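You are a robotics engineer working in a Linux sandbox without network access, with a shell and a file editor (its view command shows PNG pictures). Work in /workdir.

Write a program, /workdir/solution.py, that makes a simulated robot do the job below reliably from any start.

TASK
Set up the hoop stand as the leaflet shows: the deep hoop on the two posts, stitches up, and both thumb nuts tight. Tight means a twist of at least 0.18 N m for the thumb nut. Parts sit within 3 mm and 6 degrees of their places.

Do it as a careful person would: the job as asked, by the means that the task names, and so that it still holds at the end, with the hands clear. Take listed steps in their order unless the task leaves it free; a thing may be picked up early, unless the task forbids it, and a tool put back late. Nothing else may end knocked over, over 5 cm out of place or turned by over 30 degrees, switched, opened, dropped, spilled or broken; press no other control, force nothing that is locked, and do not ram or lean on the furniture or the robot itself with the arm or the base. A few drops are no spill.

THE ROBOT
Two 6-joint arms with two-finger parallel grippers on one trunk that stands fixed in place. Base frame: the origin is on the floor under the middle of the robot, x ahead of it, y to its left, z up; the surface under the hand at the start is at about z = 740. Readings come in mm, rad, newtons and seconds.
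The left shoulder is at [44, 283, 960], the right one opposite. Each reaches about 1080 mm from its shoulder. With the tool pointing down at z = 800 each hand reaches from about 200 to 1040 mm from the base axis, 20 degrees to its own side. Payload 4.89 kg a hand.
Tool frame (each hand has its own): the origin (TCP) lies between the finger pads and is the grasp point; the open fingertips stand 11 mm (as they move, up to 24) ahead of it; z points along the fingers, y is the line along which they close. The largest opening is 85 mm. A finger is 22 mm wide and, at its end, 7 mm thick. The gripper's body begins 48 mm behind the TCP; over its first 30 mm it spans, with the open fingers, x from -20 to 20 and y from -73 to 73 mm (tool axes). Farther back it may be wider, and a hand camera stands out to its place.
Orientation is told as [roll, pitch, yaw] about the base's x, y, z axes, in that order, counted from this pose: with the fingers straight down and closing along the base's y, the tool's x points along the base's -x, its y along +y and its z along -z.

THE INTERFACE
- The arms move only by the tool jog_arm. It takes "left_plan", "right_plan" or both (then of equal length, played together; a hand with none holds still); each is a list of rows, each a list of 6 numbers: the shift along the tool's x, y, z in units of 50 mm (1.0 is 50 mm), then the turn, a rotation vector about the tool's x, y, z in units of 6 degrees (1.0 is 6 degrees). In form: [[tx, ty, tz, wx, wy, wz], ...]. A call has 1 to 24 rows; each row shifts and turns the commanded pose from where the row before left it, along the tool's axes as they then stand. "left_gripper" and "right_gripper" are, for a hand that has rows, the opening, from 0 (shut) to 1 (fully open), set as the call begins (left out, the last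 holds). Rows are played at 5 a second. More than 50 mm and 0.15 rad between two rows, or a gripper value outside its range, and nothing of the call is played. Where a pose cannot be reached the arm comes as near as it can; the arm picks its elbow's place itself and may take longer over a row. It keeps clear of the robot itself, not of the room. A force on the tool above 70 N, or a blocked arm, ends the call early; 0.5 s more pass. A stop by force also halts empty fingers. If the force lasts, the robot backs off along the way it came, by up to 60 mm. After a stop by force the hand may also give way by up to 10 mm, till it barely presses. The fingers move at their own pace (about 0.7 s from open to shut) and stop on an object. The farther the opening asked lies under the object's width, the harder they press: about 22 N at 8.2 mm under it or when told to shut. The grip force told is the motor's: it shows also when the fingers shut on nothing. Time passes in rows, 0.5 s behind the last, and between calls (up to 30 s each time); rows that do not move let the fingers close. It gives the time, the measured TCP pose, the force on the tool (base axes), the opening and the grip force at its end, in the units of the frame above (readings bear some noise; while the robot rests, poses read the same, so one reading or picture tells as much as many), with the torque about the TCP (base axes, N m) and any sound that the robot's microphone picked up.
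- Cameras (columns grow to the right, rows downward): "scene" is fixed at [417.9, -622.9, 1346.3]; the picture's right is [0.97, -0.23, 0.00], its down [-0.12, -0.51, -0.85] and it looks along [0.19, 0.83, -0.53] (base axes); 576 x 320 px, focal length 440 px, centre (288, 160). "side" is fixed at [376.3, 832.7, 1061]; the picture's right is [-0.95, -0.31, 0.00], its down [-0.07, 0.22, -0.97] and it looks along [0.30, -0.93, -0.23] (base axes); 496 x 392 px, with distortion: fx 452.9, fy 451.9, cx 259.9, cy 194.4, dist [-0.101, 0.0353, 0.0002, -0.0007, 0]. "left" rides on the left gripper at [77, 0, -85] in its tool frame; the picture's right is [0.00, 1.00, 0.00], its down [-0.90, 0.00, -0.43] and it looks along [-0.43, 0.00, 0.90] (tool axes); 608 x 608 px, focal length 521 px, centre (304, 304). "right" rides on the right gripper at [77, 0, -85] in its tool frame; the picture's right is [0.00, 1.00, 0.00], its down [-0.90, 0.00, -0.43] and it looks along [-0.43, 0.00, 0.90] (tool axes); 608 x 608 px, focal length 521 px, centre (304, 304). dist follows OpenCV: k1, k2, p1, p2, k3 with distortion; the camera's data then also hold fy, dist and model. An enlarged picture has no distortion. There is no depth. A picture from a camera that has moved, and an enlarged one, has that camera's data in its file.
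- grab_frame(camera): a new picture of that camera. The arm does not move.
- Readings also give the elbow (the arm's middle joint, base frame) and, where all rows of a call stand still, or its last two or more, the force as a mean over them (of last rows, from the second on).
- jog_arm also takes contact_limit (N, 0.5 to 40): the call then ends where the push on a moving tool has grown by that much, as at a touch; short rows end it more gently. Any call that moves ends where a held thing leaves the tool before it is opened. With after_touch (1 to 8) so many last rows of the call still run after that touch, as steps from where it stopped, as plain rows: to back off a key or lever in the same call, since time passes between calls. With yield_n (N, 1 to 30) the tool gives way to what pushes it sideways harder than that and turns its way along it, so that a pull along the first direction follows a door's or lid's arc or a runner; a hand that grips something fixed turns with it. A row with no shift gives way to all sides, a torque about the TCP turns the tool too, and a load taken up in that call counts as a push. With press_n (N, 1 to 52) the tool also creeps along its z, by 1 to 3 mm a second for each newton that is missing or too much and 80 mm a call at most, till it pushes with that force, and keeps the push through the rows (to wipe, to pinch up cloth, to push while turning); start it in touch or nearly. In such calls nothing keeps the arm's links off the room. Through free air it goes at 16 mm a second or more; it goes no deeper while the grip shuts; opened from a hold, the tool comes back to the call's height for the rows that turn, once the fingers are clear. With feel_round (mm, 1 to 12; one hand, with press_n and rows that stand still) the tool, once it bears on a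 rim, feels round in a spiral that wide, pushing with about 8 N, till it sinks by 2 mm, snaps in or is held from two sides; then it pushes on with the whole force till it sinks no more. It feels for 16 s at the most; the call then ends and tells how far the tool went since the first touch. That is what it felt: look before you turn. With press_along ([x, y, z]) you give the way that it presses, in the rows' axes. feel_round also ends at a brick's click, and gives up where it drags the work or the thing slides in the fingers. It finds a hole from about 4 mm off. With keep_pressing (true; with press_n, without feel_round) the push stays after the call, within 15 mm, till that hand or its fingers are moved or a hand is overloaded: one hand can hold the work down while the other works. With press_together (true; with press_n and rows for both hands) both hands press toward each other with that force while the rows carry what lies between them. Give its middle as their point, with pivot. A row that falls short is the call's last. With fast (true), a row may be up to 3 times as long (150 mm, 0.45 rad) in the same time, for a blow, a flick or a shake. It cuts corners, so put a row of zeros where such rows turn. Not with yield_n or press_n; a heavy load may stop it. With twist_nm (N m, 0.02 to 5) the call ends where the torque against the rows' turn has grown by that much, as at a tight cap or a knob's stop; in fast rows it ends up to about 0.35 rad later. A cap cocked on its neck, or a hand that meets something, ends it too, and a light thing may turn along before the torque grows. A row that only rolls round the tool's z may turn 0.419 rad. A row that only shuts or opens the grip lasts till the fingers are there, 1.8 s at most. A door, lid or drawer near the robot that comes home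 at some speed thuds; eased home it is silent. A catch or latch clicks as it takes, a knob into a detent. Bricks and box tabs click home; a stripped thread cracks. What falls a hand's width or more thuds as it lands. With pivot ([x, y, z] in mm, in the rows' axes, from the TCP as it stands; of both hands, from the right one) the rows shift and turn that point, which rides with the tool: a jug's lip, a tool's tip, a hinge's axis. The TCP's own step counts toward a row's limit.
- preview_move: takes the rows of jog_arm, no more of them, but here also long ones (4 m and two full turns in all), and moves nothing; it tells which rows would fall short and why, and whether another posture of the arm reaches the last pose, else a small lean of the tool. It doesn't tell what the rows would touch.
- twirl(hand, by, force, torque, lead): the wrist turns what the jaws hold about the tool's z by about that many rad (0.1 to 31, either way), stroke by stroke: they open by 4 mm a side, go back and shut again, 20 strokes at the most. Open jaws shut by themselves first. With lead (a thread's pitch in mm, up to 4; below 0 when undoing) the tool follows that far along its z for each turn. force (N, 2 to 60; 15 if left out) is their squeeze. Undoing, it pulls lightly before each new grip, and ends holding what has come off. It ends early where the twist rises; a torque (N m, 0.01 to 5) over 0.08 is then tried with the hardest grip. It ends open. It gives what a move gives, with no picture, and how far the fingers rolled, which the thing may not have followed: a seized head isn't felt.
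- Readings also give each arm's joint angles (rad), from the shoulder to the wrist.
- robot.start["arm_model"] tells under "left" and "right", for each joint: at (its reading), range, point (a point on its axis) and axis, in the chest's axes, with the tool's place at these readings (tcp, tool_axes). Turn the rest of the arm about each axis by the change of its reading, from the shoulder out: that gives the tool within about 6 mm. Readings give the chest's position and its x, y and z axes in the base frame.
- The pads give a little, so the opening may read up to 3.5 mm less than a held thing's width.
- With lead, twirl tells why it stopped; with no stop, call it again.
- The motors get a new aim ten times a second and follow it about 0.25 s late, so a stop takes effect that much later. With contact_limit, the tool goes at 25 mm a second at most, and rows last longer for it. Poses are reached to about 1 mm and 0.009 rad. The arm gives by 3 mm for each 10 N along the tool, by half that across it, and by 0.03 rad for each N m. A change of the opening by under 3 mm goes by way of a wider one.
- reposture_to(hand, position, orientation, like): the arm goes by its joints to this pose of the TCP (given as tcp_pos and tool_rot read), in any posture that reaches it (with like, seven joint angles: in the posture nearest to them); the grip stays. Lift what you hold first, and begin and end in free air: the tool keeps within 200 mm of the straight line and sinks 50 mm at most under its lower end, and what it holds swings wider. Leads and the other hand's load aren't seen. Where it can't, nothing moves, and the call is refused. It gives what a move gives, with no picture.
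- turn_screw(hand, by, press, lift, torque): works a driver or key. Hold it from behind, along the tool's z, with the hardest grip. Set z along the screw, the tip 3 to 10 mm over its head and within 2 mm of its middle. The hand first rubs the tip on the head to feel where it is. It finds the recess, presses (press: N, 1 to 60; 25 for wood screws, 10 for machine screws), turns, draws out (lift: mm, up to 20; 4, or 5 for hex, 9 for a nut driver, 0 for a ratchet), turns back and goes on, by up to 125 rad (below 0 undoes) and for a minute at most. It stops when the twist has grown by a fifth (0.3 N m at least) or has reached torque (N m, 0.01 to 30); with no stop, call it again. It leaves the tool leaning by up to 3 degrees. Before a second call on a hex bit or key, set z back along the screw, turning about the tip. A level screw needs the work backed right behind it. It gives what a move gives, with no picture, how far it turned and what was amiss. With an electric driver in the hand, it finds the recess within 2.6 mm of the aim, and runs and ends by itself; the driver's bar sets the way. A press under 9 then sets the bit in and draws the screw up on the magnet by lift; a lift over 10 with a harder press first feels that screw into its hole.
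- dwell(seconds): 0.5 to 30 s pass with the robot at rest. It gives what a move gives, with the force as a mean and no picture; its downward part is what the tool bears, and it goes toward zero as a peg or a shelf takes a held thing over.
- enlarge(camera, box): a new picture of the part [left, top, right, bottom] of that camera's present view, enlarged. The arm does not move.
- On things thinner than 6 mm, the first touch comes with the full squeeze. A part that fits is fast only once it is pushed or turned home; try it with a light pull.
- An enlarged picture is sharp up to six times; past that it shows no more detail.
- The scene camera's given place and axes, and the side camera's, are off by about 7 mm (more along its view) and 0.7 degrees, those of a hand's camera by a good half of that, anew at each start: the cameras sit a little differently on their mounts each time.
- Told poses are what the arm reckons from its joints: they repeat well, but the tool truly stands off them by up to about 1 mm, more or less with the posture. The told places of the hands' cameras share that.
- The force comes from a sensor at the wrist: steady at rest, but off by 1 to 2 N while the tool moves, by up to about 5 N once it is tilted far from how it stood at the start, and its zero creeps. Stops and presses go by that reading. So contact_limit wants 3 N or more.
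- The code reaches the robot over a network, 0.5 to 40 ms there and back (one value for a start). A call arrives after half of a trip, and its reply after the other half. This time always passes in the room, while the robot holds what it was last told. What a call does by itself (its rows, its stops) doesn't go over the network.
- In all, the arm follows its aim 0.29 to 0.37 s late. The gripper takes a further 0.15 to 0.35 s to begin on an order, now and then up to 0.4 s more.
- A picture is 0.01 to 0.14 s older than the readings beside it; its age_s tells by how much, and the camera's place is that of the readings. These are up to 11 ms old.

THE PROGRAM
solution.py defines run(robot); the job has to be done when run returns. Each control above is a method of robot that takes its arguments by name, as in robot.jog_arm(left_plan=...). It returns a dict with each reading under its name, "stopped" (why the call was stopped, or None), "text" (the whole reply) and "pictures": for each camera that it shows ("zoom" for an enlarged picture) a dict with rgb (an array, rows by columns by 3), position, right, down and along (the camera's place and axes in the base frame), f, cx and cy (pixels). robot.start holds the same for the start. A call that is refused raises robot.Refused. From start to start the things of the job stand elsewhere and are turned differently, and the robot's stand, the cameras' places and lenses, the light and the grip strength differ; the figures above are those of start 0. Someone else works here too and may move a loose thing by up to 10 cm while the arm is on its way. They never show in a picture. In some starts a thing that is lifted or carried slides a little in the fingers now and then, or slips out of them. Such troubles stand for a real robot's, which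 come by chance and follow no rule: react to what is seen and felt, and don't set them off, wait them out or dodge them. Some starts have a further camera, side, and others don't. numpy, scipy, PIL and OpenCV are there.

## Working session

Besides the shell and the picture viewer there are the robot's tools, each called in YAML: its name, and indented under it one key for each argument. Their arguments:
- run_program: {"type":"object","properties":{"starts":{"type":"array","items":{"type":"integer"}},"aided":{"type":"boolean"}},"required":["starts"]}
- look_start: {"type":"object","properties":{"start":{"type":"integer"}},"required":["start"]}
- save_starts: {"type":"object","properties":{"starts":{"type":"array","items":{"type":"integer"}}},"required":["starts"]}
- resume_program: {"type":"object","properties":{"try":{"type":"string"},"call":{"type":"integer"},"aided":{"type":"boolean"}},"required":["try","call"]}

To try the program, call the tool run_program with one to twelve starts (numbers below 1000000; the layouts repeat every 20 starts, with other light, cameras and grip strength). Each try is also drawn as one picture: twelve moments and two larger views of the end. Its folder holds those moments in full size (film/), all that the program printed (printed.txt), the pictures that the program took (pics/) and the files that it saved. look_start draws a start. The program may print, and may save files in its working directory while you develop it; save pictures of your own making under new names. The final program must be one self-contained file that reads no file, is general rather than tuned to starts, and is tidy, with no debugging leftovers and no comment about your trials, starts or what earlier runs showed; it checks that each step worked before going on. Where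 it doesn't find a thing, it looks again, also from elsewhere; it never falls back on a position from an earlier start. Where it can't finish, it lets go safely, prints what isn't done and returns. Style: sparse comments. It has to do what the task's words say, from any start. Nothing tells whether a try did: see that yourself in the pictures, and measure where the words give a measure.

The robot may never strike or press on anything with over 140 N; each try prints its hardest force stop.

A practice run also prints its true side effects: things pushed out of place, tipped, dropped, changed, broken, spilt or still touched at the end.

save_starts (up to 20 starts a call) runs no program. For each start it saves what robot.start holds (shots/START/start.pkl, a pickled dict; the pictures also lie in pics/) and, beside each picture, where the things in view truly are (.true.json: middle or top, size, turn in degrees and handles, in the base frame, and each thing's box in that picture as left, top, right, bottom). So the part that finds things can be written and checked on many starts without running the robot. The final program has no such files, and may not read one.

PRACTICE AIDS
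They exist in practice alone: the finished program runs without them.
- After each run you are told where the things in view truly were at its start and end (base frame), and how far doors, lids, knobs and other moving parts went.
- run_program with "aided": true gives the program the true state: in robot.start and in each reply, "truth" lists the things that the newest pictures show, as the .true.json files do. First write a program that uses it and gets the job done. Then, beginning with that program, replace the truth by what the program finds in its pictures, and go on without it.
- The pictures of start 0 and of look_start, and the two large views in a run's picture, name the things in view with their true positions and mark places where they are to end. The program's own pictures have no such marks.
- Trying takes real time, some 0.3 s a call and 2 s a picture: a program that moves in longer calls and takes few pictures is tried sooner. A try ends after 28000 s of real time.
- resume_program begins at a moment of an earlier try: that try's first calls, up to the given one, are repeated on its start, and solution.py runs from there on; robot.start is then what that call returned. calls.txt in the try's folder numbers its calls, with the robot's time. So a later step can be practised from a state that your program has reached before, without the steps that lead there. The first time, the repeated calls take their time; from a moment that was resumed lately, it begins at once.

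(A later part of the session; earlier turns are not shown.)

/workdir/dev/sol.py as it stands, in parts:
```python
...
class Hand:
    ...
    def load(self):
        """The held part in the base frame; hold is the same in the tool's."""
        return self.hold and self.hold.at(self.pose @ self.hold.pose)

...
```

```bash
cd /workdir; dev/lg 017_start13 170 | head -70; echo; dev/lg 017_start14 170 | head -70
```

```text
< read 00000 TRUE  (27 s)
> take  post p[474.5,-37.6,760] (8.452,right,[0,0,75.4])
> take  post p[474.4,18.6,760] (8.463,right,[0,0,75.4])
< detour ((7.053,right,[0,0,28.1]),[523.3,-158.4,740] z[0,0,1])  
> take  thumb nut t[552.6,-91.1,739.9] (7.053,right,[0,0,28.1])
!! shift the right hand was stopped in row 2 (right hand): the held thing left the tool
< read 11000 TRUE nut [560,-108,753] y25 t90 (17 s)
< strays (103@[559,-108,759]) 103@[559,-108,759] 
< identify  v52 t[556.7,-102.2,752.8] r[-1.558,-0.821,-2.723] [0.88 0.86 0.89] lost 0 (5 s)
< detour ((11.313,right,[15.4,0,9] z[-1,0,-0]),[552.3,-38.4,753.5] z[-1,0,0])  
> take  thumb nut t[556.7,-102.1,753.4] r[-0,-1.571,1.999] (11.313,right,[15.4,0,9] z[-1,0,-0])
> take  hoop h[620.3,170.3,740] (11.750,left,[-83,0,25.9])
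> take  thumb nut t[466.5,-111.1,740] (7.601,right,[0,0,28.1])
!! lower_onto the right hand was stopped in row 5 (right hand): the held thing left the tool
< read 11100 TRUE nut [544,-39,753] y-90 t90 (9 s)
< strays (79@[542,-38,757]) 79@[542,-38,757] 
< identify  v72 t[550.5,-37.7,752.2] r[-1.462,0.62,1.712] [0.56 0.43 0.87] lost 1 (4 s)
> take  thumb nut t[465.2,-108.8,740] (7.599,right,[0,0,28.1])
> tighten  thumb nut-1
< measure_nut ([643.4,-145.3,869.5] z[-0,0,1],8.265) v83 t[644.1,-145.6,876.8] [0.92 1.   0.76] 
< try_twist 0.060  
< measure_nut ([643.3,-146.2,869.9] z[-0,0,1],0.141) v84 t[644,-145.6,870.6] [0.89 0.89 0.71] 
< try_twist 0.070  
< measure_nut ([643.2,-145.9,869.9] z[-0,0,1],0.152) v85 t[644,-145.9,869.7] [0.92 0.93 0.68] 
< try_twist 0.100  
< measure_nut ([642.9,-146,870] z[-0,0,1],0.155) v86 t[643.7,-145.7,870.2] [0.87 0.89 0.72] 
< try_twist 0.060  
< measure_nut ([643.1,-146,870] z[-0,0,1],0.175) v87 t[643.8,-145.7,870.3] [0.89 0.93 0.69] 
< try_twist 0.080  
!! tighten the thumb nut does not get tight 
< read 11110 TRUE nut [544,-39,753] y-90 t90 (9 s)
< strays (80@[543,-38,757]) 80@[543,-38,757] 
< identify  v96 t[550.3,-39.1,752] r[-1.46,0.16,1.579] [0.33 0.29 0.85] lost 1 (4 s)
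> tighten  thumb nut-1
< measure_nut ([643.3,-146.4,869.3] z[-0,0,1],0.153) v101 t[643.9,-145.8,870.1] [0.9  0.93 0.69] 
< try_twist 0.080  
< measure_nut ([643.1,-145.9,869.6] z[-0,0,1],0.183) v102 t[643.8,-145.6,869.8] [0.87 0.89 0.68] 
< try_twist 0.080  
< measure_nut ([643.2,-146.1,869.8] z[-0,0,1],0.175) v103 t[643.9,-145.8,870] [0.92 0.93 0.71] 
< try_twist 0.070  
< measure_nut ([643,-146,869.8] z[-0,0,1],0.183) v104 t[643.7,-145.7,870.1] [0.94 0.89 0.69] 
< try_twist 0.070  
< measure_nut ([643.2,-145.9,870.1] z[-0,0,1],0.201) v105 t[644,-145.6,870.4] [0.9  0.93 0.72] 
< try_twist 0.080  
!! tighten the thumb nut does not get tight 
< read 11110 TRUE nut [544,-39,753] y-90 t90 (10 s)
< strays (83@[543,-38,757]) 83@[543,-38,757] 
< identify  v114 t[550.7,-38.4,752.4] r[1.45,-1.067,-1.435] [0.71 0.32 0.89] lost 1 (5 s)
> tighten  thumb nut-1
< measure_nut ([643.3,-145.9,869.8] z[-0,0,1],0.152) v119 t[644,-145.9,869.6] [0.9  0.93 0.72] 
< try_twist 0.090  
< measure_nut ([643,-146,870] z[-0,0,1],0.146) v120 t[643.7,-145.7,870.2] [0.9  0.89 0.7 ] 
< try_twist 0.100  
< measure_nut ([643.2,-145.9,870.3] z[-0,0,1],0.175) v121 t[643.9,-145.9,870] [0.89 0.89 0.69] 
< try_twist 0.100  
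< measure_nut ([643,-145.8,870.2] z[-0,0,1],0.191) v122 t[643.8,-145.8,869.9] [0.89 0.89 0.69] 
< try_twist 0.070  
< measure_nut ([643.1,-146,870.1] z[-0,0,1],0.144) v123 t[643.9,-145.9,869.8] [0.9  0.89 0.68] 
< try_twist 0.120  
!! tighten the thumb nut does not get tight 
< read 11110 TRUE nut [544,-39,753] y-90 t90 (9 s)
< strays (86@[543,-38,758]) 86@[543,-38,758] 
< identify  v132 t[550.7,-38.9,751.8] r[1.349,1.158,-1.776] [0.5  0.46 0.93] lost 1 (5 s)
> tighten  thumb nut-1
< measure_nut ([643.3,-146.3,869.6] z[-0,-0,1],0.109) v137 t[643.9,-146,869.8] [0.94 0.93 0.71] 
< try_twist 0.060  
< measure_nut ([642.9,-146.1,870] z[-0,-0,1],0.148) v138 t[643.7,-145.8,870.2] [0.92 0.89 0.68] 
< try_twist 0.070  
< measure_nut ([643,-146.1,870] z[-0,-0,1],0.158) v139 t[643.7,-145.8,870.2] [0.9  0.89 0.7 ] 
< try_twist 0.090  

< read 00000 TRUE  (28 s)
> take  post p[624.3,68.2,760.1] (10.256,left,[0,0,75.4])
> take  post p[624.2,12.1,760] (11.024,left,[0,0,75.4])
> take  hoop h[759.6,212.1,739.5] (12.237,left,[-83,0,25.9])
!! take the hoop is not where it was v39 h[761,213.8,739.6] [0.22 0.32 0.45]
< read 11000 TRUE  (18 s)
> take  hoop h[691.6,187.9,739.7] (11.969,left,[-83,0,25.9])
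> take  thumb nut t[621,258.4,739.9] (8.018,left,[0,0,28.1])
> tighten  thumb nut-1
< measure_nut ([696.4,31.3,869.1] z[-0,-0,1],7.984) v60 t[696.7,31.6,876.4] [0.88 0.89 0.43] 
< try_twist 0.150  
< measure_nut ([696.3,31.5,869.3] z[-0,-0,1],0.996) v61 t[696.6,31.8,869.5] [0.92 0.93 0.66] 
< try_twist 0.150  
< measure_nut ([696.4,31.5,869.1] z[-0,0,1],0.912) v62 t[696.7,31.8,869.2] [0.89 0.96 0.79] 
< try_twist 0.130  
< measure_nut ([696.5,31.5,869] z[-0,0,1],0.931) v63 t[696.6,31.8,869.6] [0.89 0.93 0.76] 
< try_twist 0.160  
< measure_nut ([696.4,31.6,869.1] z[-0,0,1],0.909) v64 t[696.7,31.9,869.3] [0.89 0.96 0.78] 
< try_twist 0.180  
!! tighten the thumb nut does not get tight 
< read 11110 TRUE  (10 s)
> tighten  thumb nut-1
< measure_nut ([696.9,30.4,868.8] z[-0,0,1],0.672) v73 t[696.9,30.5,869.3] [0.87 0.86 0.75] 
< try_twist 0.150  
< measure_nut ([696.4,30.4,868.7] z[-0,0,1],0.732) v74 t[696.5,30.4,869.4] [0.84 0.93 0.72] 
< try_twist 0.190  
< measure_nut ([696.6,30.5,868.8] z[0,0,1],0.743) v75 t[696.7,30.5,869.4] [0.87 0.86 0.77] 
< try_twist 0.180  
< measure_nut ([696.6,30.7,868.8] z[0,0,1],0.767) v76 t[696.7,30.6,869.5] [0.89 0.93 0.76] 
< try_twist 0.190  
< measure_nut ([696.6,30.4,868.7] z[0,0,1],0.810) v77 t[696.6,30.3,869.5] [0.84 0.93 0.77] 
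< try_twist 0.190  
!! tighten the thumb nut does not get tight 
< read 11110 TRUE  (8 s)
> tighten  thumb nut-1
< measure_nut ([696.6,31.3,868.9] z[0,0,1],1.016) v86 t[696.7,31.6,869.6] [0.83 0.93 0.8 ] 
< try_twist 0.240  
< measure_nut ([696.4,31.6,869] z[-0,0,1],0.909) v87 t[696.5,31.8,869.6] [0.79 0.96 0.78] 
> take  thumb nut t[758.4,-102.2,739.9] (8.216,left,[0,0,28.1])
> tighten  thumb nut+1
< measure_nut ([868,68.7,869.5] z[0,0,1],7.420) v94 t[868.2,68.9,876.3] [0.88 0.57 0.78] 
< try_twist 0.240  
< measure_nut ([868.1,69.1,869.4] z[0,0,1],0.756) v95 t[868.4,69.6,869.3] [0.94 0.64 0.71] 
< read 11111 TRUE  (10 s)
```

```bash
cd /workdir; awk '/^> tighten/{c++} c==1' runs/017_start13/log.txt | sed -e 's/; the commanded.*//' -e 's/, /,/g' | cut -c1-260 | head -62
```

```text
> tighten  thumb nut-1
  #268 jog_arm r 5 {'right_gripper': 0.47} t 574.3 [644.4,-144.2,931.3] [0.002,0.009,-1.246] F [-0.4,0.9,-0.3] T [-0.13,-0.04,0.01] w 41.3 0.0  
  view 83 right
< track  v83 h[641.7,-57.4,855.5] r[-0.0,0.0,1.586] [0.82 0.97 0.93] 
< measure_nut ([643.4,-145.3,869.5] z[-0.0,0.0,1.0],8.265) v83 t[644.1,-145.6,876.8] r[-0.0,0.0,1.586] [0.92 1.   0.76] 
  #270 jog_arm r 2 {} t 575.6 [643.7,-144.7,919.3] [0.002,0.009,-1.244] F [-0.4,0.9,0.1] T [-0.11,-0.04,0.01] w 41.3 0.0  
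  #271 jog_arm r 1 {} t 576.4 [643.2,-146.2,919.0] [0.002,0.009,-1.244] F [-0.3,1.0,0.2] T [-0.13,-0.04,0.01] w 41.3 0.0  
  #272 jog_arm r 1 {} t 577.2 [643.2,-146.1,919.0] [0.002,0.009,-1.244] F [0.0,1.0,0.3] T [-0.13,0.01,0.01] w 41.3 0.1  
  #273 jog_arm r 1 {} t 578.0 [643.2,-146.1,919.0] [0.002,0.009,-1.244] F [-0.2,0.8,-0.1] T [-0.09,-0.01,0.0] w 41.3 0.0  
  #274 jog_arm r 1 {} t 578.9 [643.3,-144.6,919.2] [0.002,0.009,-1.244] F [-0.3,1.1,0.3] T [-0.16,-0.01,0.0] w 41.3 0.0  
  #275 jog_arm r 11 {'contact_limit': 4.0} t 581.7 [643.3,-144.5,899.1] [0.002,0.009,-1.244] F [-0.3,0.5,0.1] T [-0.08,-0.04,0.0] w 41.3 0.1  
  #276 twirl r 0 {'by': 7.8,'force': 15,'torque': 0.26,'lead': 1.25} t 621.3 [644.0,-146.3,897.7] [0.021,0.002,0.384] F [0.0,0.8,0.1] T [-0.11,0.02,0.0] w 41.7 0.0  {'left_mean force': [0.44,-0.41,0.3],'right_mean force': [-0.02,1.02,0.24],'fingers rolled': 7.
  #277 jog_arm r 24 {} t 626.7 [644.0,-145.6,898.8] [0.011,-0.003,-0.518] F [-0.4,1.3,-0.1] T [-0.17,-0.06,-0.01] w 41.7 0.1  
  #278 jog_arm r 21 {} t 631.5 [644.0,-145.9,899.8] [-0.003,-0.002,-1.246] F [-0.2,1.4,0.0] T [-0.17,-0.01,0.01] w 41.7 0.1  
  #279 jog_arm r 1 {} t 632.4 [644.0,-145.8,899.8] [-0.003,-0.002,-1.246] F [-0.7,1.4,-0.2] T [-0.19,-0.08,0.01] w 41.7 0.0  
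  #280 jog_arm r 1 {} t 633.2 [643.8,-144.7,899.8] [-0.003,-0.002,-1.246] F [-0.2,1.2,0.0] T [-0.16,-0.01,-0.01] w 41.7 0.1  
  #281 jog_arm r 1 {} t 634.0 [643.8,-144.7,899.8] [-0.003,-0.002,-1.246] F [0.0,1.1,0.1] T [-0.15,0.01,-0.01] w 41.7 0.1  
  #282 jog_arm r 1 {} t 634.8 [642.7,-145.6,899.9] [-0.002,-0.002,-1.246] F [-0.2,1.0,0.2] T [-0.14,-0.01,0.01] w 41.7 0.1  
  #283 twirl r 0 {'by': 7.8,'force': 15,'torque': 0.26,'lead': 1.25} t 674.1 [643.9,-145.5,898.3] [-0.011,0.0,0.377] F [-0.1,1.0,0.0] T [-0.12,-0.01,0.0] w 42.1 0.0  {'left_mean force': [0.13,-0.38,-0.58],'right_mean force': [-0.1,1.04,-0.13],'fingers rolled':
  #284 jog_arm r 24 {} t 679.6 [644.0,-145.6,898.3] [-0.011,-0.001,-0.554] F [0.1,1.2,0.0] T [-0.15,0.03,0.0] w 42.1 0.0  
  #285 jog_arm r 20 {} t 684.2 [644.1,-145.4,898.4] [-0.002,-0.003,-1.25] F [-0.3,1.1,0.0] T [-0.14,-0.04,0.02] w 42.1 0.1  
  #286 jog_arm r 1 {} t 685.0 [644.1,-145.4,898.4] [-0.002,-0.003,-1.248] F [-0.2,1.1,-0.1] T [-0.14,-0.01,0.01] w 42.1 0.1  
  #287 jog_arm r 1 {} t 685.8 [643.3,-145.8,898.5] [-0.002,-0.002,-1.248] F [0.2,0.9,-0.2] T [-0.1,0.04,0.0] w 42.1 0.0  
  #288 jog_arm r 1 {} t 686.7 [643.8,-144.8,898.5] [-0.002,-0.003,-1.248] F [0.2,1.1,0.0] T [-0.15,0.02,0.0] w 42.1 0.0  
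  #289 jog_arm r 1 {} t 687.5 [642.8,-145.1,898.4] [-0.002,-0.002,-1.248] F [0.0,1.1,0.1] T [-0.14,0.01,-0.01] w 42.1 0.1  
  #290 twirl r 0 {'by': 7.8,'force': 15,'torque': 0.26,'lead': 1.25} t 727.4 [644.2,-145.5,897.1] [0.004,0.016,0.387] F [0.2,1.0,0.0] T [-0.12,0.02,-0.01] w 42.1 0.1  {'left_mean force': [0.49,-0.7,-0.93],'right_mean force': [0.16,1.2,0.07],'fingers rolled': 7
  #291 jog_arm r 24 {} t 732.8 [644.0,-145.4,897.8] [0.0,0.009,-0.52] F [0.2,1.4,-0.3] T [-0.21,0.02,0.0] w 42.1 0.0  
  #292 jog_arm r 21 {} t 737.6 [643.7,-145.5,899.8] [-0.001,-0.004,-1.248] F [0.4,1.0,-0.2] T [-0.14,0.06,0.0] w 42.1 0.0  
  #293 jog_arm r 1 {} t 738.5 [643.7,-145.4,899.8] [-0.001,-0.004,-1.248] F [0.2,1.3,-0.1] T [-0.19,0.05,0.0] w 42.1 0.1  
  #294 jog_arm r 1 {} t 739.3 [643.7,-145.4,899.8] [-0.001,-0.004,-1.248] F [0.3,1.1,-0.1] T [-0.14,0.04,0.0] w 42.1 0.1  
  #295 jog_arm r 1 {} t 740.1 [643.3,-144.6,899.4] [-0.001,-0.004,-1.248] F [0.5,1.1,-0.2] T [-0.16,0.07,0.0] w 41.7 0.1  
  #296 jog_arm r 1 {} t 740.9 [643.7,-145.6,899.6] [-0.001,-0.004,-1.248] F [0.1,0.8,-0.2] T [-0.13,0.03,0.0] w 41.7 0.1  
  #297 twirl r 0 {'by': 7.8,'force': 15,'torque': 0.26,'lead': 1.25} t 780.0 [644.7,-145.0,897.6] [0.003,0.003,0.375] F [0.2,1.4,0.4] T [-0.19,0.05,0.02] w 41.3 0.1  {'left_mean force': [0.14,-0.49,-0.54],'right_mean force': [0.37,1.03,0.25],'fingers rolled': 
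  #298 jog_arm r 24 {} t 785.4 [644.9,-145.6,898.9] [-0.002,0.0,-0.552] F [0.3,1.3,0.2] T [-0.17,0.07,0.01] w 41.3 0.1  
  #299 jog_arm r 20 {} t 790.0 [644.7,-145.7,899.9] [-0.003,0.0,-1.248] F [0.3,0.8,-0.5] T [-0.09,0.05,-0.01] w 41.3 0.1  
  #300 jog_arm r 1 {} t 790.8 [643.4,-145.2,900.0] [-0.002,0.0,-1.248] F [0.2,1.1,-0.3] T [-0.16,0.03,-0.01] w 41.3 0.1  
  #301 twirl r 0 {'by': 7.8,'force': 15,'torque': 0.26,'lead': 1.25} t 826.1 [644.3,-145.8,899.3] [-0.004,0.007,-0.124] F [0.3,1.2,-0.1] T [-0.13,0.06,0.0] w 42.1 0.1 STOP the twist at the wrist rose to the torque asked for {'left_mean force': [0.25,-0.37,-0.1
  #302 jog_arm r 24 {} t 831.5 [644.1,-145.7,899.4] [0.0,0.0,-1.11] F [0.4,0.6,-0.1] T [-0.08,0.05,0.0] w 42.1 0.1  
  #303 jog_arm r 7 {} t 833.5 [644.1,-145.6,899.3] [0.0,0.0,-1.244] F [0.2,1.3,-0.2] T [-0.16,0.05,-0.01] w 42.1 0.1  
  #304 jog_arm r 1 {} t 834.4 [644.1,-145.6,899.3] [0.0,0.0,-1.244] F [0.2,1.3,0.0] T [-0.15,0.04,0.0] w 42.1 0.1  
  #305 jog_arm r 1 {} t 835.2 [642.6,-145.1,899.4] [0.0,0.0,-1.244] F [0.0,1.1,-0.1] T [-0.13,0.02,0.02] w 42.1 0.0  
  #306 jog_arm r 1 {} t 836.0 [644.1,-145.3,899.4] [0.0,0.0,-1.244] F [0.2,1.3,-0.1] T [-0.17,0.05,0.01] w 42.1 0.1  
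  #307 jog_arm r 1 {} t 836.9 [642.6,-145.0,899.2] [0.0,0.0,-1.244] F [0.6,1.0,-0.2] T [-0.14,0.1,0.01] w 42.1 0.1  
> try_twist  right
  #308 jog_arm r 3 {'right_gripper': 0.0} t 838.5 [642.8,-145.0,899.4] [0.002,0.0,-1.244] F [1.3,1.1,0.5] T [-0.1,0.08,0.02] w 27.3 26.1  {'left_mean force': [0.41,-0.65,-0.4],'right_mean force': [1.05,1.17,0.42]}
  #309 jog_arm r 3 {} t 839.7 [642.9,-144.9,899.4] [0.0,0.0,-1.251] F [0.8,1.3,0.4] T [-0.13,0.09,0.08] w 27.3 25.9  {'left_mean force': [0.37,-0.6,-0.27],'right_mean force': [0.98,1.34,0.27]}
  #310 jog_arm r 3 {} t 840.9 [643.0,-144.8,899.3] [0.0,0.0,-1.258] F [1.0,1.3,-0.2] T [-0.11,0.09,0.08] w 27.3 25.7  {'left_mean force': [0.21,-0.63,-0.22],'right_mean force': [1.0,1.39,-0.13]}
  #311 jog_arm r 3 {} t 842.1 [643.1,-144.7,899.3] [0.0,0.0,-1.265] F [1.1,1.4,-0.1] T [-0.12,0.12,0.07] w 27.3 25.8  {'left_mean force': [0.14,-0.53,-0.24],'right_mean force': [1.04,1.31,-0.27]}
  #312 jog_arm r 3 {} t 843.4 [643.3,-144.8,899.5] [0.0,0.0,-1.27] F [0.9,1.4,-0.1] T [-0.14,0.08,0.06] w 27.3 26.0  {'left_mean force': [0.29,-0.45,-0.25],'right_mean force': [0.93,1.28,-0.21]}
  #313 jog_arm r 3 {} t 844.6 [643.3,-144.8,899.5] [0.0,0.0,-1.27] F [1.1,1.2,-0.1] T [-0.12,0.1,0.06] w 27.3 25.8  {'left_mean force': [0.36,-0.37,-0.43],'right_mean force': [0.95,1.31,-0.14]}
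  #314 jog_arm r 3 {} t 845.8 [643.4,-144.7,899.5] [0.0,0.0,-1.279] F [0.8,1.2,-0.1] T [-0.11,0.06,0.03] w 27.3 25.6  {'left_mean force': [0.33,-0.33,-0.54],'right_mean force': [0.9,1.24,-0.07]}
  #315 jog_arm r 3 {} t 847.0 [643.4,-144.7,899.5] [0.0,0.0,-1.288] F [1.3,1.2,-0.2] T [-0.12,0.14,0.03] w 27.3 25.9  {'left_mean force': [0.13,-0.36,-0.53],'right_mean force': [1.02,1.13,-0.19]}
  #316 jog_arm r 3 {} t 848.3 [642.8,-145.0,899.5] [0.004,0.002,-1.295] F [1.9,1.9,-0.3] T [-0.05,0.03,0.02] w 27.3 25.6  {'left_mean force': [0.02,-0.4,-0.34],'right_mean force': [1.77,1.95,-0.13]}
  #317 jog_arm r 3 {} t 849.5 [642.8,-145.1,899.6] [0.002,0.002,-1.295] F [1.7,1.7,-0.2] T [-0.07,0.01,0.0] w 27.3 25.9  {'left_mean force': [0.13,-0.31,-0.28],'right_mean force': [1.7,1.57,-0.06]}
  #318 jog_arm r 3 {} t 850.7 [642.8,-145.1,899.6] [0.002,0.002,-1.304] F [0.8,1.0,0.2] T [-0.16,0.06,-0.01] w 26.9 25.9  {'left_mean force': [0.17,-0.31,-0.22],'right_mean force': [0.87,1.19,0.07]}
  #319 jog_arm r 3 {} t 852.0 [642.9,-145.0,899.5] [0.002,0.002,-1.312] F [0.4,1.4,-0.2] T [-0.15,0.03,0.03] w 26.9 25.8  {'left_mean force': [0.19,-0.51,-0.2],'right_mean force': [0.74,1.26,-0.17]}
  #320 jog_arm r 3 {} t 853.2 [643.0,-144.9,899.5] [0.002,0.002,-1.319] F [0.6,1.4,0.0] T [-0.14,0.04,0.04] w 26.9 25.9  {'left_mean force': [0.21,-0.63,-0.09],'right_mean force': [0.65,1.52,-0.12]}
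  #321 jog_arm r 3 {} t 854.4 [643.0,-144.9,899.5] [0.002,0.002,-1.319] F [0.8,1.6,0.0] T [-0.14,0.07,0.04] w 26.9 25.5  {'left_mean force': [0.12,-0.57,0.0],'right_mean force': [0.62,1.63,-0.08]}
  #322 jog_arm r 3 {} t 855.6 [643.1,-144.9,899.5] [0.002,0.002,-1.327] F [0.8,1.5,0.0] T [-0.16,0.05,0.08] w 26.9 26.4  {'left_mean force': [0.17,-0.54,0.07],'right_mean force': [0.72,1.46,0.07]}
  #323 jog_arm r 3 {'right_gripper': 0.47} t 857.4 [643.0,-144.8,899.5] [0.002,0.002,-1.327] F [0.4,1.3,-0.4] T [-0.16,0.08,0.01] w 40.2 0.1  {'left_mean force': [0.22,-0.58,0.09],'right_mean force': [0.39,1.25,-0.19]}
< try_twist 0.060  
  #324 jog_arm r 2 {} t 858.5 [643.1,-144.7,919.6] [0.002,0.002,-1.327] F [0.3,1.1,-0.6] T [-0.14,0.04,0.01] w 40.2 0.1  
```

```bash
cd /workdir; grep -h twirl runs/*/log.txt | grep -o 'STOP [^{]*' | sort | uniq -c; for r in 017_start13 017_start14; do echo $r; grep twirl runs/$r/log.txt | grep STOP | sed -e 's/.* t \([0-9.]*\) .*STOP/\1/' -e "s/'left_mean.*'fingers/fingers/" | head -14; done; grep -n -A42 'def tighten' dev/src_v1/*.py | cut -d- -f3- | cut -c1-160
```

```text
     77 STOP the twist at the wrist rose to the torque asked for 
017_start13
826.1 the twist at the wrist rose to the torque asked for {fingers rolled': 4.765, 'strokes': 4}
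879.1 the twist at the wrist rose to the torque asked for {fingers rolled': 0.157, 'strokes': 2}
920.7 the twist at the wrist rose to the torque asked for {fingers rolled': 0.157, 'strokes': 2}
967.9 the twist at the wrist rose to the torque asked for {fingers rolled': 0.157, 'strokes': 2}
1012.0 the twist at the wrist rose to the torque asked for {fingers rolled': 0.157, 'strokes': 2}
1136.6 the twist at the wrist rose to the torque asked for {fingers rolled': 0.157, 'strokes': 2}
1183.7 the twist at the wrist rose to the torque asked for {fingers rolled': 0.157, 'strokes': 2}
1231.4 the twist at the wrist rose to the torque asked for {fingers rolled': 0.157, 'strokes': 2}
1279.1 the twist at the wrist rose to the torque asked for {fingers rolled': 0.157, 'strokes': 2}
1322.3 the twist at the wrist rose to the torque asked for {fingers rolled': 0.14, 'strokes': 2}
1448.1 the twist at the wrist rose to the torque asked for {fingers rolled': 0.157, 'strokes': 2}
1495.3 the twist at the wrist rose to the torque asked for {fingers rolled': 0.157, 'strokes': 2}
1539.0 the twist at the wrist rose to the torque asked for {fingers rolled': 0.157, 'strokes': 2}
1580.5 the twist at the wrist rose to the torque asked for {fingers rolled': 0.157, 'strokes': 2}
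017_start14
604.1 the twist at the wrist rose to the torque asked for {fingers rolled': 4.416, 'strokes': 4}
652.5 the twist at the wrist rose to the torque asked for {fingers rolled': 0.14, 'strokes': 2}
698.4 the twist at the wrist rose to the torque asked for {fingers rolled': 0.14, 'strokes': 2}
744.1 the twist at the wrist rose to the torque asked for {fingers rolled': 0.14, 'strokes': 2}
793.3 the twist at the wrist rose to the torque asked for {fingers rolled': 0.14, 'strokes': 2}
887.1 the twist at the wrist rose to the torque asked for {fingers rolled': 0.14, 'strokes': 2}
933.7 the twist at the wrist rose to the torque asked for {fingers rolled': 0.017, 'strokes': 2}
982.2 the twist at the wrist rose to the torque asked for {fingers rolled': 0.017, 'strokes': 2}
1031.3 the twist at the wrist rose to the torque asked for {fingers rolled': 0.14, 'strokes': 2}
1080.6 the twist at the wrist rose to the torque asked for {fingers rolled': 0.14, 'strokes': 2}
1173.2 the twist at the wrist rose to the torque asked for {fingers rolled': 0.157, 'strokes': 2}
1457.5 the twist at the wrist rose to the torque asked for {fingers rolled': 4.677, 'strokes': 4}
dev/src_v1/6_work.py:170:    def tighten(self, slot):
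        """Runs the nut down until the wrist feels it tight and the camera sees it on its seat."""
        scene = self.scene
        place = scene.fitted(slot).pose @ NUTS.grasps[0]
        able = [hand for hand in self.hands if hand.posture(backed_off(place))[1] < 805]
        if not able:
            raise Setback('the stand is out of reach')
        hand = min(able, key=lambda hand: norm((hand.aim - place)[:3, 3]))
        self.use(hand)
        heading = hand.heading(place[:3, 3])
        yaw, twist = heading + wrap(scene.base.yaw + 0.3 - heading, np.pi), 0.0
        for _ in range(5):
            hand.travel(tool_pose(place[:3, 3] + EZ * 35, yaw), NUTS.opening)
            seat, proud = scene.measure_nut(slot, hand.look())
            if twist >= TIGHT and proud < 2.5:
                return
            pose = tool_pose(apply(seat, NUTS.grasps[0][:3, 3] + EZ * 2), yaw)
            hand.settle(shifted(pose, EZ * 20), seat[:3, 3])
            if hand.feel(shifted(hand.aim, -EZ * 20), 2.0):
                raise Setback('the fingers met something on the way to the thumb nut')
            for _ in range(8):
                stopped = self.rig.act('twirl', hand=hand.side, by=7.8, force=15, torque=0.26, lead=PITCH)
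                hand.aim = hand.pose
                hand.settle(pose, seat[:3, 3])
                if stopped:
                    break
            twist = self.try_twist(hand)
        raise Setback('the thumb nut does not get tight')

    def try_twist(self, hand):
        """Turns the nut on in small steps until the wrist feels it tight; returns the twist reached."""
        hand.grip(0)
        zero, twist = hand.reading('torque')[2], 0.0
        for _ in range(14):
            hand.follow([hand.aim @ pose_of(turn=EZ * 0.006)] * 3)
            twist = max(twist, hand.reading('torque')[2] - zero)
            if twist > 0.24:
                break
        hand.grip(NUTS.opening)
        return twist

    def work(self):
        scene = self.scene
```

```bash
cd /workdir; awk '/^> try_twist/{printf "\n"; f=1; next} /^< try_twist/{f=0} f{match($0,/ T \[[^]]*\]/); s=substr($0,RSTART,RLENGTH); n=split(s,a,", "); sub(/\]/,"",a[3]); match($0,/ w [0-9.]* [0-9.]*/); w=substr($0,RSTART+3,4); printf "%s ", a[3]*100; lw=w}' runs/017_start14/log.txt; echo; awk '/^> try_twist/{printf "\n"; f=1; next} /^< try_twist/{f=0} f{match($0,/ T \[[^]]*\]/); s=substr($0,RSTART,RLENGTH); n=split(s,a,", "); sub(/\]/,"",a[3]); printf "%s ", a[3]*100}' runs/017_start13/log.txt | awk 'NR%4==0 || NR>60'; grep -m3 -A1 '^> try_twist' runs/017_start14/log.txt | cut -c1-200
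```

```text
-1 -1 10 14 13 12 13 12 11 10 11 11 10 10 10 1 
0 6 6 14 15 14 14 14 13 13 13 12 14 14 14 1 
3 2 2 13 14 14 16 14 13 14 13 15 13 12 10 0 
4 10 11 15 18 20 17 17 17 15 15 14 15 14 15 2 
2 2 11 14 20 19 19 19 20 19 18 17 15 15 17 5 
0 2 2 15 15 15 15 14 11 14 13 14 14 13 13 0 
-2 -1 2 10 10 15 17 15 15 15 15 13 14 13 13 0 
0 2 1 10 14 17 18 18 16 15 15 16 15 13 13 1 
0 7 10 14 15 19 16 17 16 17 17 15 16 15 14 -1 
0 0 2 7 7 14 19 18 19 18 18 17 15 16 15 -1 
2 12 16 20 22 24 24 25 26 5 
2 3 18 22 20 24 22 24 24 25 26 5 
0 6 8 10 9 8 5 0 0 1 3 1 1 0 4 0 
0 -1 4 8 6 8 6 7 -1 -1 0 0 1 0 4 1 
1 1 6 10 10 9 8 8 6 5 7 3 4 2 2 2 
0 6 11 12 10 10 12 12 9 7 7 7 4 4 2 2 
2 6 6 12 11 10 9 8 8 9 5 7 8 8 2 0 
1 1 6 13 9 9 10 10 11 11 11 11 7 8 7 0 
2 3 9 15 14 13 12 12 11 9 11 10 10 10 8 1 
5 11 10 15 15 14 15 12 13 13 11 9 11 9 9 2 
1 -1 7 14 16 14 14 15 13 12 12 13 12 9 10 1 
3 3 7 13 16 16 15 13 15 13 13 11 11 10 10 -1 
0 0 9 15 16 15 15 16 15 12 15 14 13 11 11 -2 
0 0 6 15 17 16 16 13 14 15 15 12 14 13 13 -2 
0 5 5 10 16 15 15 15 14 15 14 14 14 15 13 2 
-1 -1 5 13 19 16 17 20 16 16 16 16 16 13 12 -3 
1 6 12 19 18 16 19 15 10 16 17 16 15 14 13 1 
4 5 9 11 17 20 18 18 19 18 18 17 15 14 14 1 
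1 1 7 15 19 19 18 16 19 19 19 18 15 14 14 -1 
0 1 7 15 17 21 19 19 18 16 15 15 14 14 14 1 
> try_twist  left
  #227 jog_arm l 3 {'left_gripper': 0.0} t 613.6 [696.4, 30.9, 899.0] [0.002, -0.004, 0.505] F [0.4, 0.2, -0.5] T [-0.09, 0.01, -0.01] w 27.5 27.7  {'left_mean force': [-0.29, 0.67, -0.55], 'right_mea
--
> try_twist  left
  #250 jog_arm l 3 {'left_gripper': 0.0} t 656.4 [696.3, 31.6, 899.5] [-0.002, 0.002, 0.508] F [0.0, 0.0, -0.1] T [-0.09, -0.04, 0.0] w 27.5 28.3  {'left_mean force': [-0.1, 0.0, -0.04], 'right_mean f
--
> try_twist  left
  #281 jog_arm l 3 {'left_gripper': 0.0} t 705.8 [696.5, 30.7, 899.5] [0.003, 0.002, 0.506] F [0.0, 0.5, 0.0] T [-0.12, -0.07, 0.03] w 27.5 27.7  {'left_mean force': [0.24, 0.61, -0.07], 'right_mean f
```

```bash
cd /workdir/dev; cat > t9.py <<'E'
import pickle,sys
for run in sys.argv[1:]:
    f=open('../runs/%s/views.pkl'%run,'rb'); i=0; last=None
    while True:
        try: v=pickle.load(f)
        except EOFError: break
        t=v['truth'] or []
        t=t['things'] if isinstance(t,dict) else t
        n=[(round(x['centre'][0]),round(x['centre'][2],1),x['yaw']) for x in t if x['name']=='thumb nut' and x['centre'][2]>870]
        p=[(round(x['centre'][1]),x['yaw']) for x in t if x['name']=='square post']
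        if n and n!=last: print(i,v['call'],n,p); last=n
        if n and i<90 and run.endswith('13') and i==84: print([x for x in t if x['name']=='thumb nut' and x['centre'][2]>870])
        i+=1
E
python3 t9.py 017_start13 017_start14 | cut -c1-420 | head -90
```

```text
79 250 [(645, 909.0, -18.0)] [(30, -89.0), (-145, 91.0)]
80 256 [(646, 908.0, -17.0)] [(30, -89.0), (-145, 91.0)]
81 263 [(645, 884.0, -17.0)] [(30, -89.0), (-146, 91.0)]
82 267 [(645, 883.0, -155.0)] [(30, -89.0), (-145, 89.0)]
84 326 [(645, 876.0, -42.0)] [(31, -89.0), (-146, 88.0)]
[{'name': 'thumb nut', 'centre': [645.0, -146.0, 876.0], 'size': [28.0, 27.0, 14.0], 'yaw': -42.0, 'tilt': 0, 'foot_top_z': [869.0, 883.0]}]
88 439 [(645, 876.0, -43.0)] [(31, -89.0), (-146, 88.0)]
106 619 [(645, 876.0, -44.0)] [(31, -89.0), (-146, 88.0)]
120 680 [(644, 876.0, -44.0)] [(31, -89.0), (-146, 88.0)]
124 785 [(644, 876.0, -45.0)] [(31, -89.0), (-146, 88.0)]
156 1021 [(644, 876.0, -46.0)] [(31, -89.0), (-146, 88.0)]
174 1190 [(644, 876.0, -47.0)] [(31, -89.0), (-146, 88.0)]
193 1393 [(644, 876.0, -48.0)] [(31, -90.0), (-146, 88.0)]
214 1656 [(644, 876.0, -49.0)] [(31, -90.0), (-146, 88.0)]
230 1767 [(643, 876.0, -49.0)] [(30, -90.0), (-146, 88.0)]
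232 1821 [(643, 876.0, -50.0)] [(30, -90.0), (-146, 88.0)]
266 2114 [(643, 876.0, -51.0)] [(30, -90.0), (-146, 88.0)]
285 2309 [(643, 876.0, -52.0)] [(30, -90.0), (-146, 88.0)]
56 174 [(698, 908.0, 79.0)] [(31, -78.0), (68, -78.0)]
57 176 [(697, 908.0, 79.0)] [(31, -78.0), (68, -78.0)]
58 183 [(697, 883.0, 79.0)] [(31, -78.0), (68, -78.0)]
59 187 [(697, 883.0, -55.0)] [(31, -80.0), (68, -78.0)]
61 245 [(697, 876.0, 55.0)] [(31, -80.0), (68, -78.0)]
62 268 [(697, 876.0, 54.0)] [(31, -80.0), (68, -78.0)]
63 299 [(697, 876.0, 53.0)] [(31, -80.0), (68, -78.0)]
64 326 [(697, 876.0, 52.0)] [(31, -80.0), (68, -78.0)]
75 432 [(697, 876.0, 51.0)] [(31, -80.0), (68, -78.0)]
77 493 [(697, 876.0, 50.0)] [(31, -80.0), (68, -78.0)]
90 574 [(868, 910.0, 85.0), (697, 876.0, 50.0)] [(31, -80.0), (68, -78.0)]
91 580 [(868, 909.0, 85.0), (697, 876.0, 50.0)] [(31, -80.0), (68, -78.0)]
92 584 [(868, 883.0, 85.0), (697, 876.0, 50.0)] [(31, -80.0), (68, -78.0)]
93 588 [(868, 883.0, -53.0), (697, 876.0, 49.0)] [(31, -80.0), (68, -78.0)]
95 644 [(869, 876.0, 63.0), (697, 876.0, 50.0)] [(31, -80.0), (68, -80.0)]
```

```bash
cd /workdir; ls runs | tr '\n' ' '; grep -h -o 'twirl.*' runs/00*/calls.txt | cut -c1-200 | sed -e 's/[0-9.]* s//' | sort | uniq -c | sort -rn | head -20; grep -l -i 'twist' runs/*/printed.txt | tr '\n' ' '; grep -h -i -o "stopped[^;]*twist[^;]*" runs/0[01]*/printed.txt | cut -c1-150 | sort | uniq -c | head
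```

```text
002_start0 003_start0 004_start0 005_start0 006_start0 007_start0 008_start0 009_start1 010_start0 010_start10 010_start2 010_start3 010_start4 010_start5 010_start6 010_start7 010_start8 010_start9 011_start11 011_start12 011_start13 011_start14 011_start15 011_start16 011_start17 011_start18 011_start19 012_start1 013_start1 014_start14 014_start2 014_start3 014_start4 014_start5 014_start6 015_start7 015_start8 016_start10 016_start11 016_start12 016_start9 017_start13 017_start14      12 twirl
runs/007_start0/printed.txt runs/013_start1/printed.txt       1 stopped: the twist at the wrist rose to the torque asked for']
```

```bash
cd /workdir; cut -c1-230 runs/013_start1/printed.txt | tail -40; sed -n '300,309p' runs/017_start13/calls.txt | cut -c1-100
```

```text
-0.01 [-0.08, -0.07, -0.04, -0.06, -0.05, -0.07, -0.03, 0.0, 0.07, 0.03, -0.01, -0.02, -0.05, -0.05, -0.04, -0.06, -0.05, -0.05, -0.12, -0.18, -0.26, -0.14, -0.14, -0.26, -0.07]
0.01 [0.12, 0.18, 0.27, 0.34, 0.37, 0.35, 0.36, 0.34, 0.34, 0.32, 0.34, 0.34, 0.32, 0.3, 0.32, 0.34, 0.3, 0.3, 0.3, 0.29, 0.29, 0.28, 0.28, 0.25, 0.24, 0.23, 0.22, 0.15, 0.23, 0.19, 0.21, 0.19, 0.09, 0.15, 0.14, 0.12, 0.1, 0.1, 0.
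0.4 the twist at the wrist rose to the torque asked for 0.017 2 []
0.6 None 3.002 3 []
0.9 None 3.002 3 []
1.5 None 3.002 3 []
0.01 [0.19, 0.35, 0.4, 0.45, 0.46, 0.46, 0.48, 0.5, 0.51, 0.52, 0.55, 0.55, 0.55, 0.5, 0.54]
300 790.8 s jog_arm
301 826.1 s twirl
302 831.5 s jog_arm
303 833.5 s jog_arm
304 834.4 s jog_arm
305 835.2 s jog_arm
306 836.0 s jog_arm
307 836.9 s jog_arm
308 838.5 s jog_arm
309 839.7 s jog_arm
```

```bash
cd /workdir/dev; cat viz.py fits.py; python3 fits.py 13:017 72 73 74 75 76 96 97 98
```

```text
import sys;sys.path.insert(0,'/workdir/dev')
from sol import *
import pickle,json,glob,time
np.set_printoptions(suppress=True,precision=2,linewidth=200,floatmode='fixed')
def draw(view,parts,others=(),size=450,crop=True):
    im=view.rgb[...,::-1].copy();px=[view.project(view.edges(p,others)[0]) for p in parts]
    a=np.vstack(px) if px else np.zeros((0,2))
    if crop and len(a): c=(a.min(0)+a.max(0))/2;h=max(np.ptp(a,axis=0).max()/2*1.15,30)
    else: c=np.array([303.5,303.5]);h=304
    k=size/2/h;M=np.array([[k,0,size/2-k*c[0]],[0,k,size/2-k*c[1]]])
    im=cv2.warpAffine(im,M,(size,size),flags=cv2.INTER_CUBIC)
    for q in a@M[:,:2].T+M[:,2]: cv2.circle(im,tuple((q*16).round().astype(int)),16,(255,255,0),-1,cv2.LINE_AA,4)
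    return im
def sheet(ims,cols,name='/workdir/dev/v.png'):
    ims=list(ims)
    while len(ims)%cols: ims.append(np.zeros_like(ims[0]))
    cv2.imwrite(name,np.vstack([np.hstack(ims[i:i+cols]) for i in range(0,len(ims),cols)]))
def label(im,t): cv2.putText(im,str(t),(3,14),0,0.5,(0,255,0),1,cv2.LINE_AA);return im
def folder(start,run=None):
    return sorted(glob.glob(f'/workdir/runs/{"*" if run is None else "%03d"%run}_start{start}'))[-1]
def data(s): return load(s,9 if s==1 else 10 if s<=10 else 11)
def load(start,run=None):
    out=[]
    with open(folder(start,run)+'/views.pkl','rb') as f:
        while True:
            try: out.append(pickle.load(f))
            except EOFError: return out
def mkview(e,mount=None):
    pic=dict(e['pic']);pic['rgb']=cv2.imdecode(pic['rgb'],1)[...,::-1]
    return View(pic,e['mount'] if mount is None else mount,Part(gripper(e['width']),e['pose']))
def things(e,name):
    t=e['truth'];t=t['things'] if isinstance(t,dict) else t
    return [x for x in t if x['name']==name]

NAMES={'base':'hoop stand base','post':'square post','hoop':'deep embroidery hoop','thumb nut':'thumb nut'}
def true0(s,name):
    return [x for x in json.load(open(f'/workdir/shots/{s%20}/pics/000_scene.true.json'))['things'] if x['name']==NAMES[name]]

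class FR:
    def __init__(s,k): s.readings=pickle.load(open(f'/workdir/shots/{k%20}/start.pkl','rb'));s.headroom=CLEAR
def pk(f):
    out=[]
    with open(f,'rb') as f:
        while True:
            try: out.append(pickle.load(f))
            except EOFError: return out
def restore(start,run,k):
    """Scene after the k-th read (first read is redone, later one is restored)."""
    import sol
    L=load(start,run);S=pk(folder(start,run)+'/states.pkl');sc=Scene()
    def put(st):
        sc.views=[mkview(L[i]) for i in st['views']];sc.middle=st['middle'];sc.base=Part(BASE,st['base'])
        for t,v in zip(sc.slots,st['slots']): t.tried,t.filled,t.tight=v
        for kind in sc.loose: sc.loose[kind]=[Part(getattr(sol,n),p) for n,p in st['loose'][kind.name]]
    put(S[0]);sc.note_surroundings()
    if k: put(S[k])
    rig=FR(start);return sc,Planner(sc,[Hand(rig,x) for x in('left','right')]),L,S[k]['views'][-1]
# usage: fits.py start[:run] view view ...   (suffix f = full picture)
from viz import *
import sol
a=[int(x) for x in sys.argv[1].split(':')];L=load(*a);F=[]
try:
    with open(folder(*a)+'/fits.pkl','rb') as f:
        while True: F.append(pickle.load(f))
except (EOFError,FileNotFoundError): pass
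ims=[];n=len(sys.argv)-2;cols=min(n,4) if n!=6 else 3;size=min(560,1400//cols)
for k in sys.argv[2:]:
    i=int(k.rstrip('fn'));v=mkview(L[i])
    ims.append(label(draw(v,[Part(getattr(sol,s),p) for j,s,p in F if j==i and k[-1]!='n'],size=size,crop=k[-1] not in 'fn'),k))
sheet(ims,cols)
```

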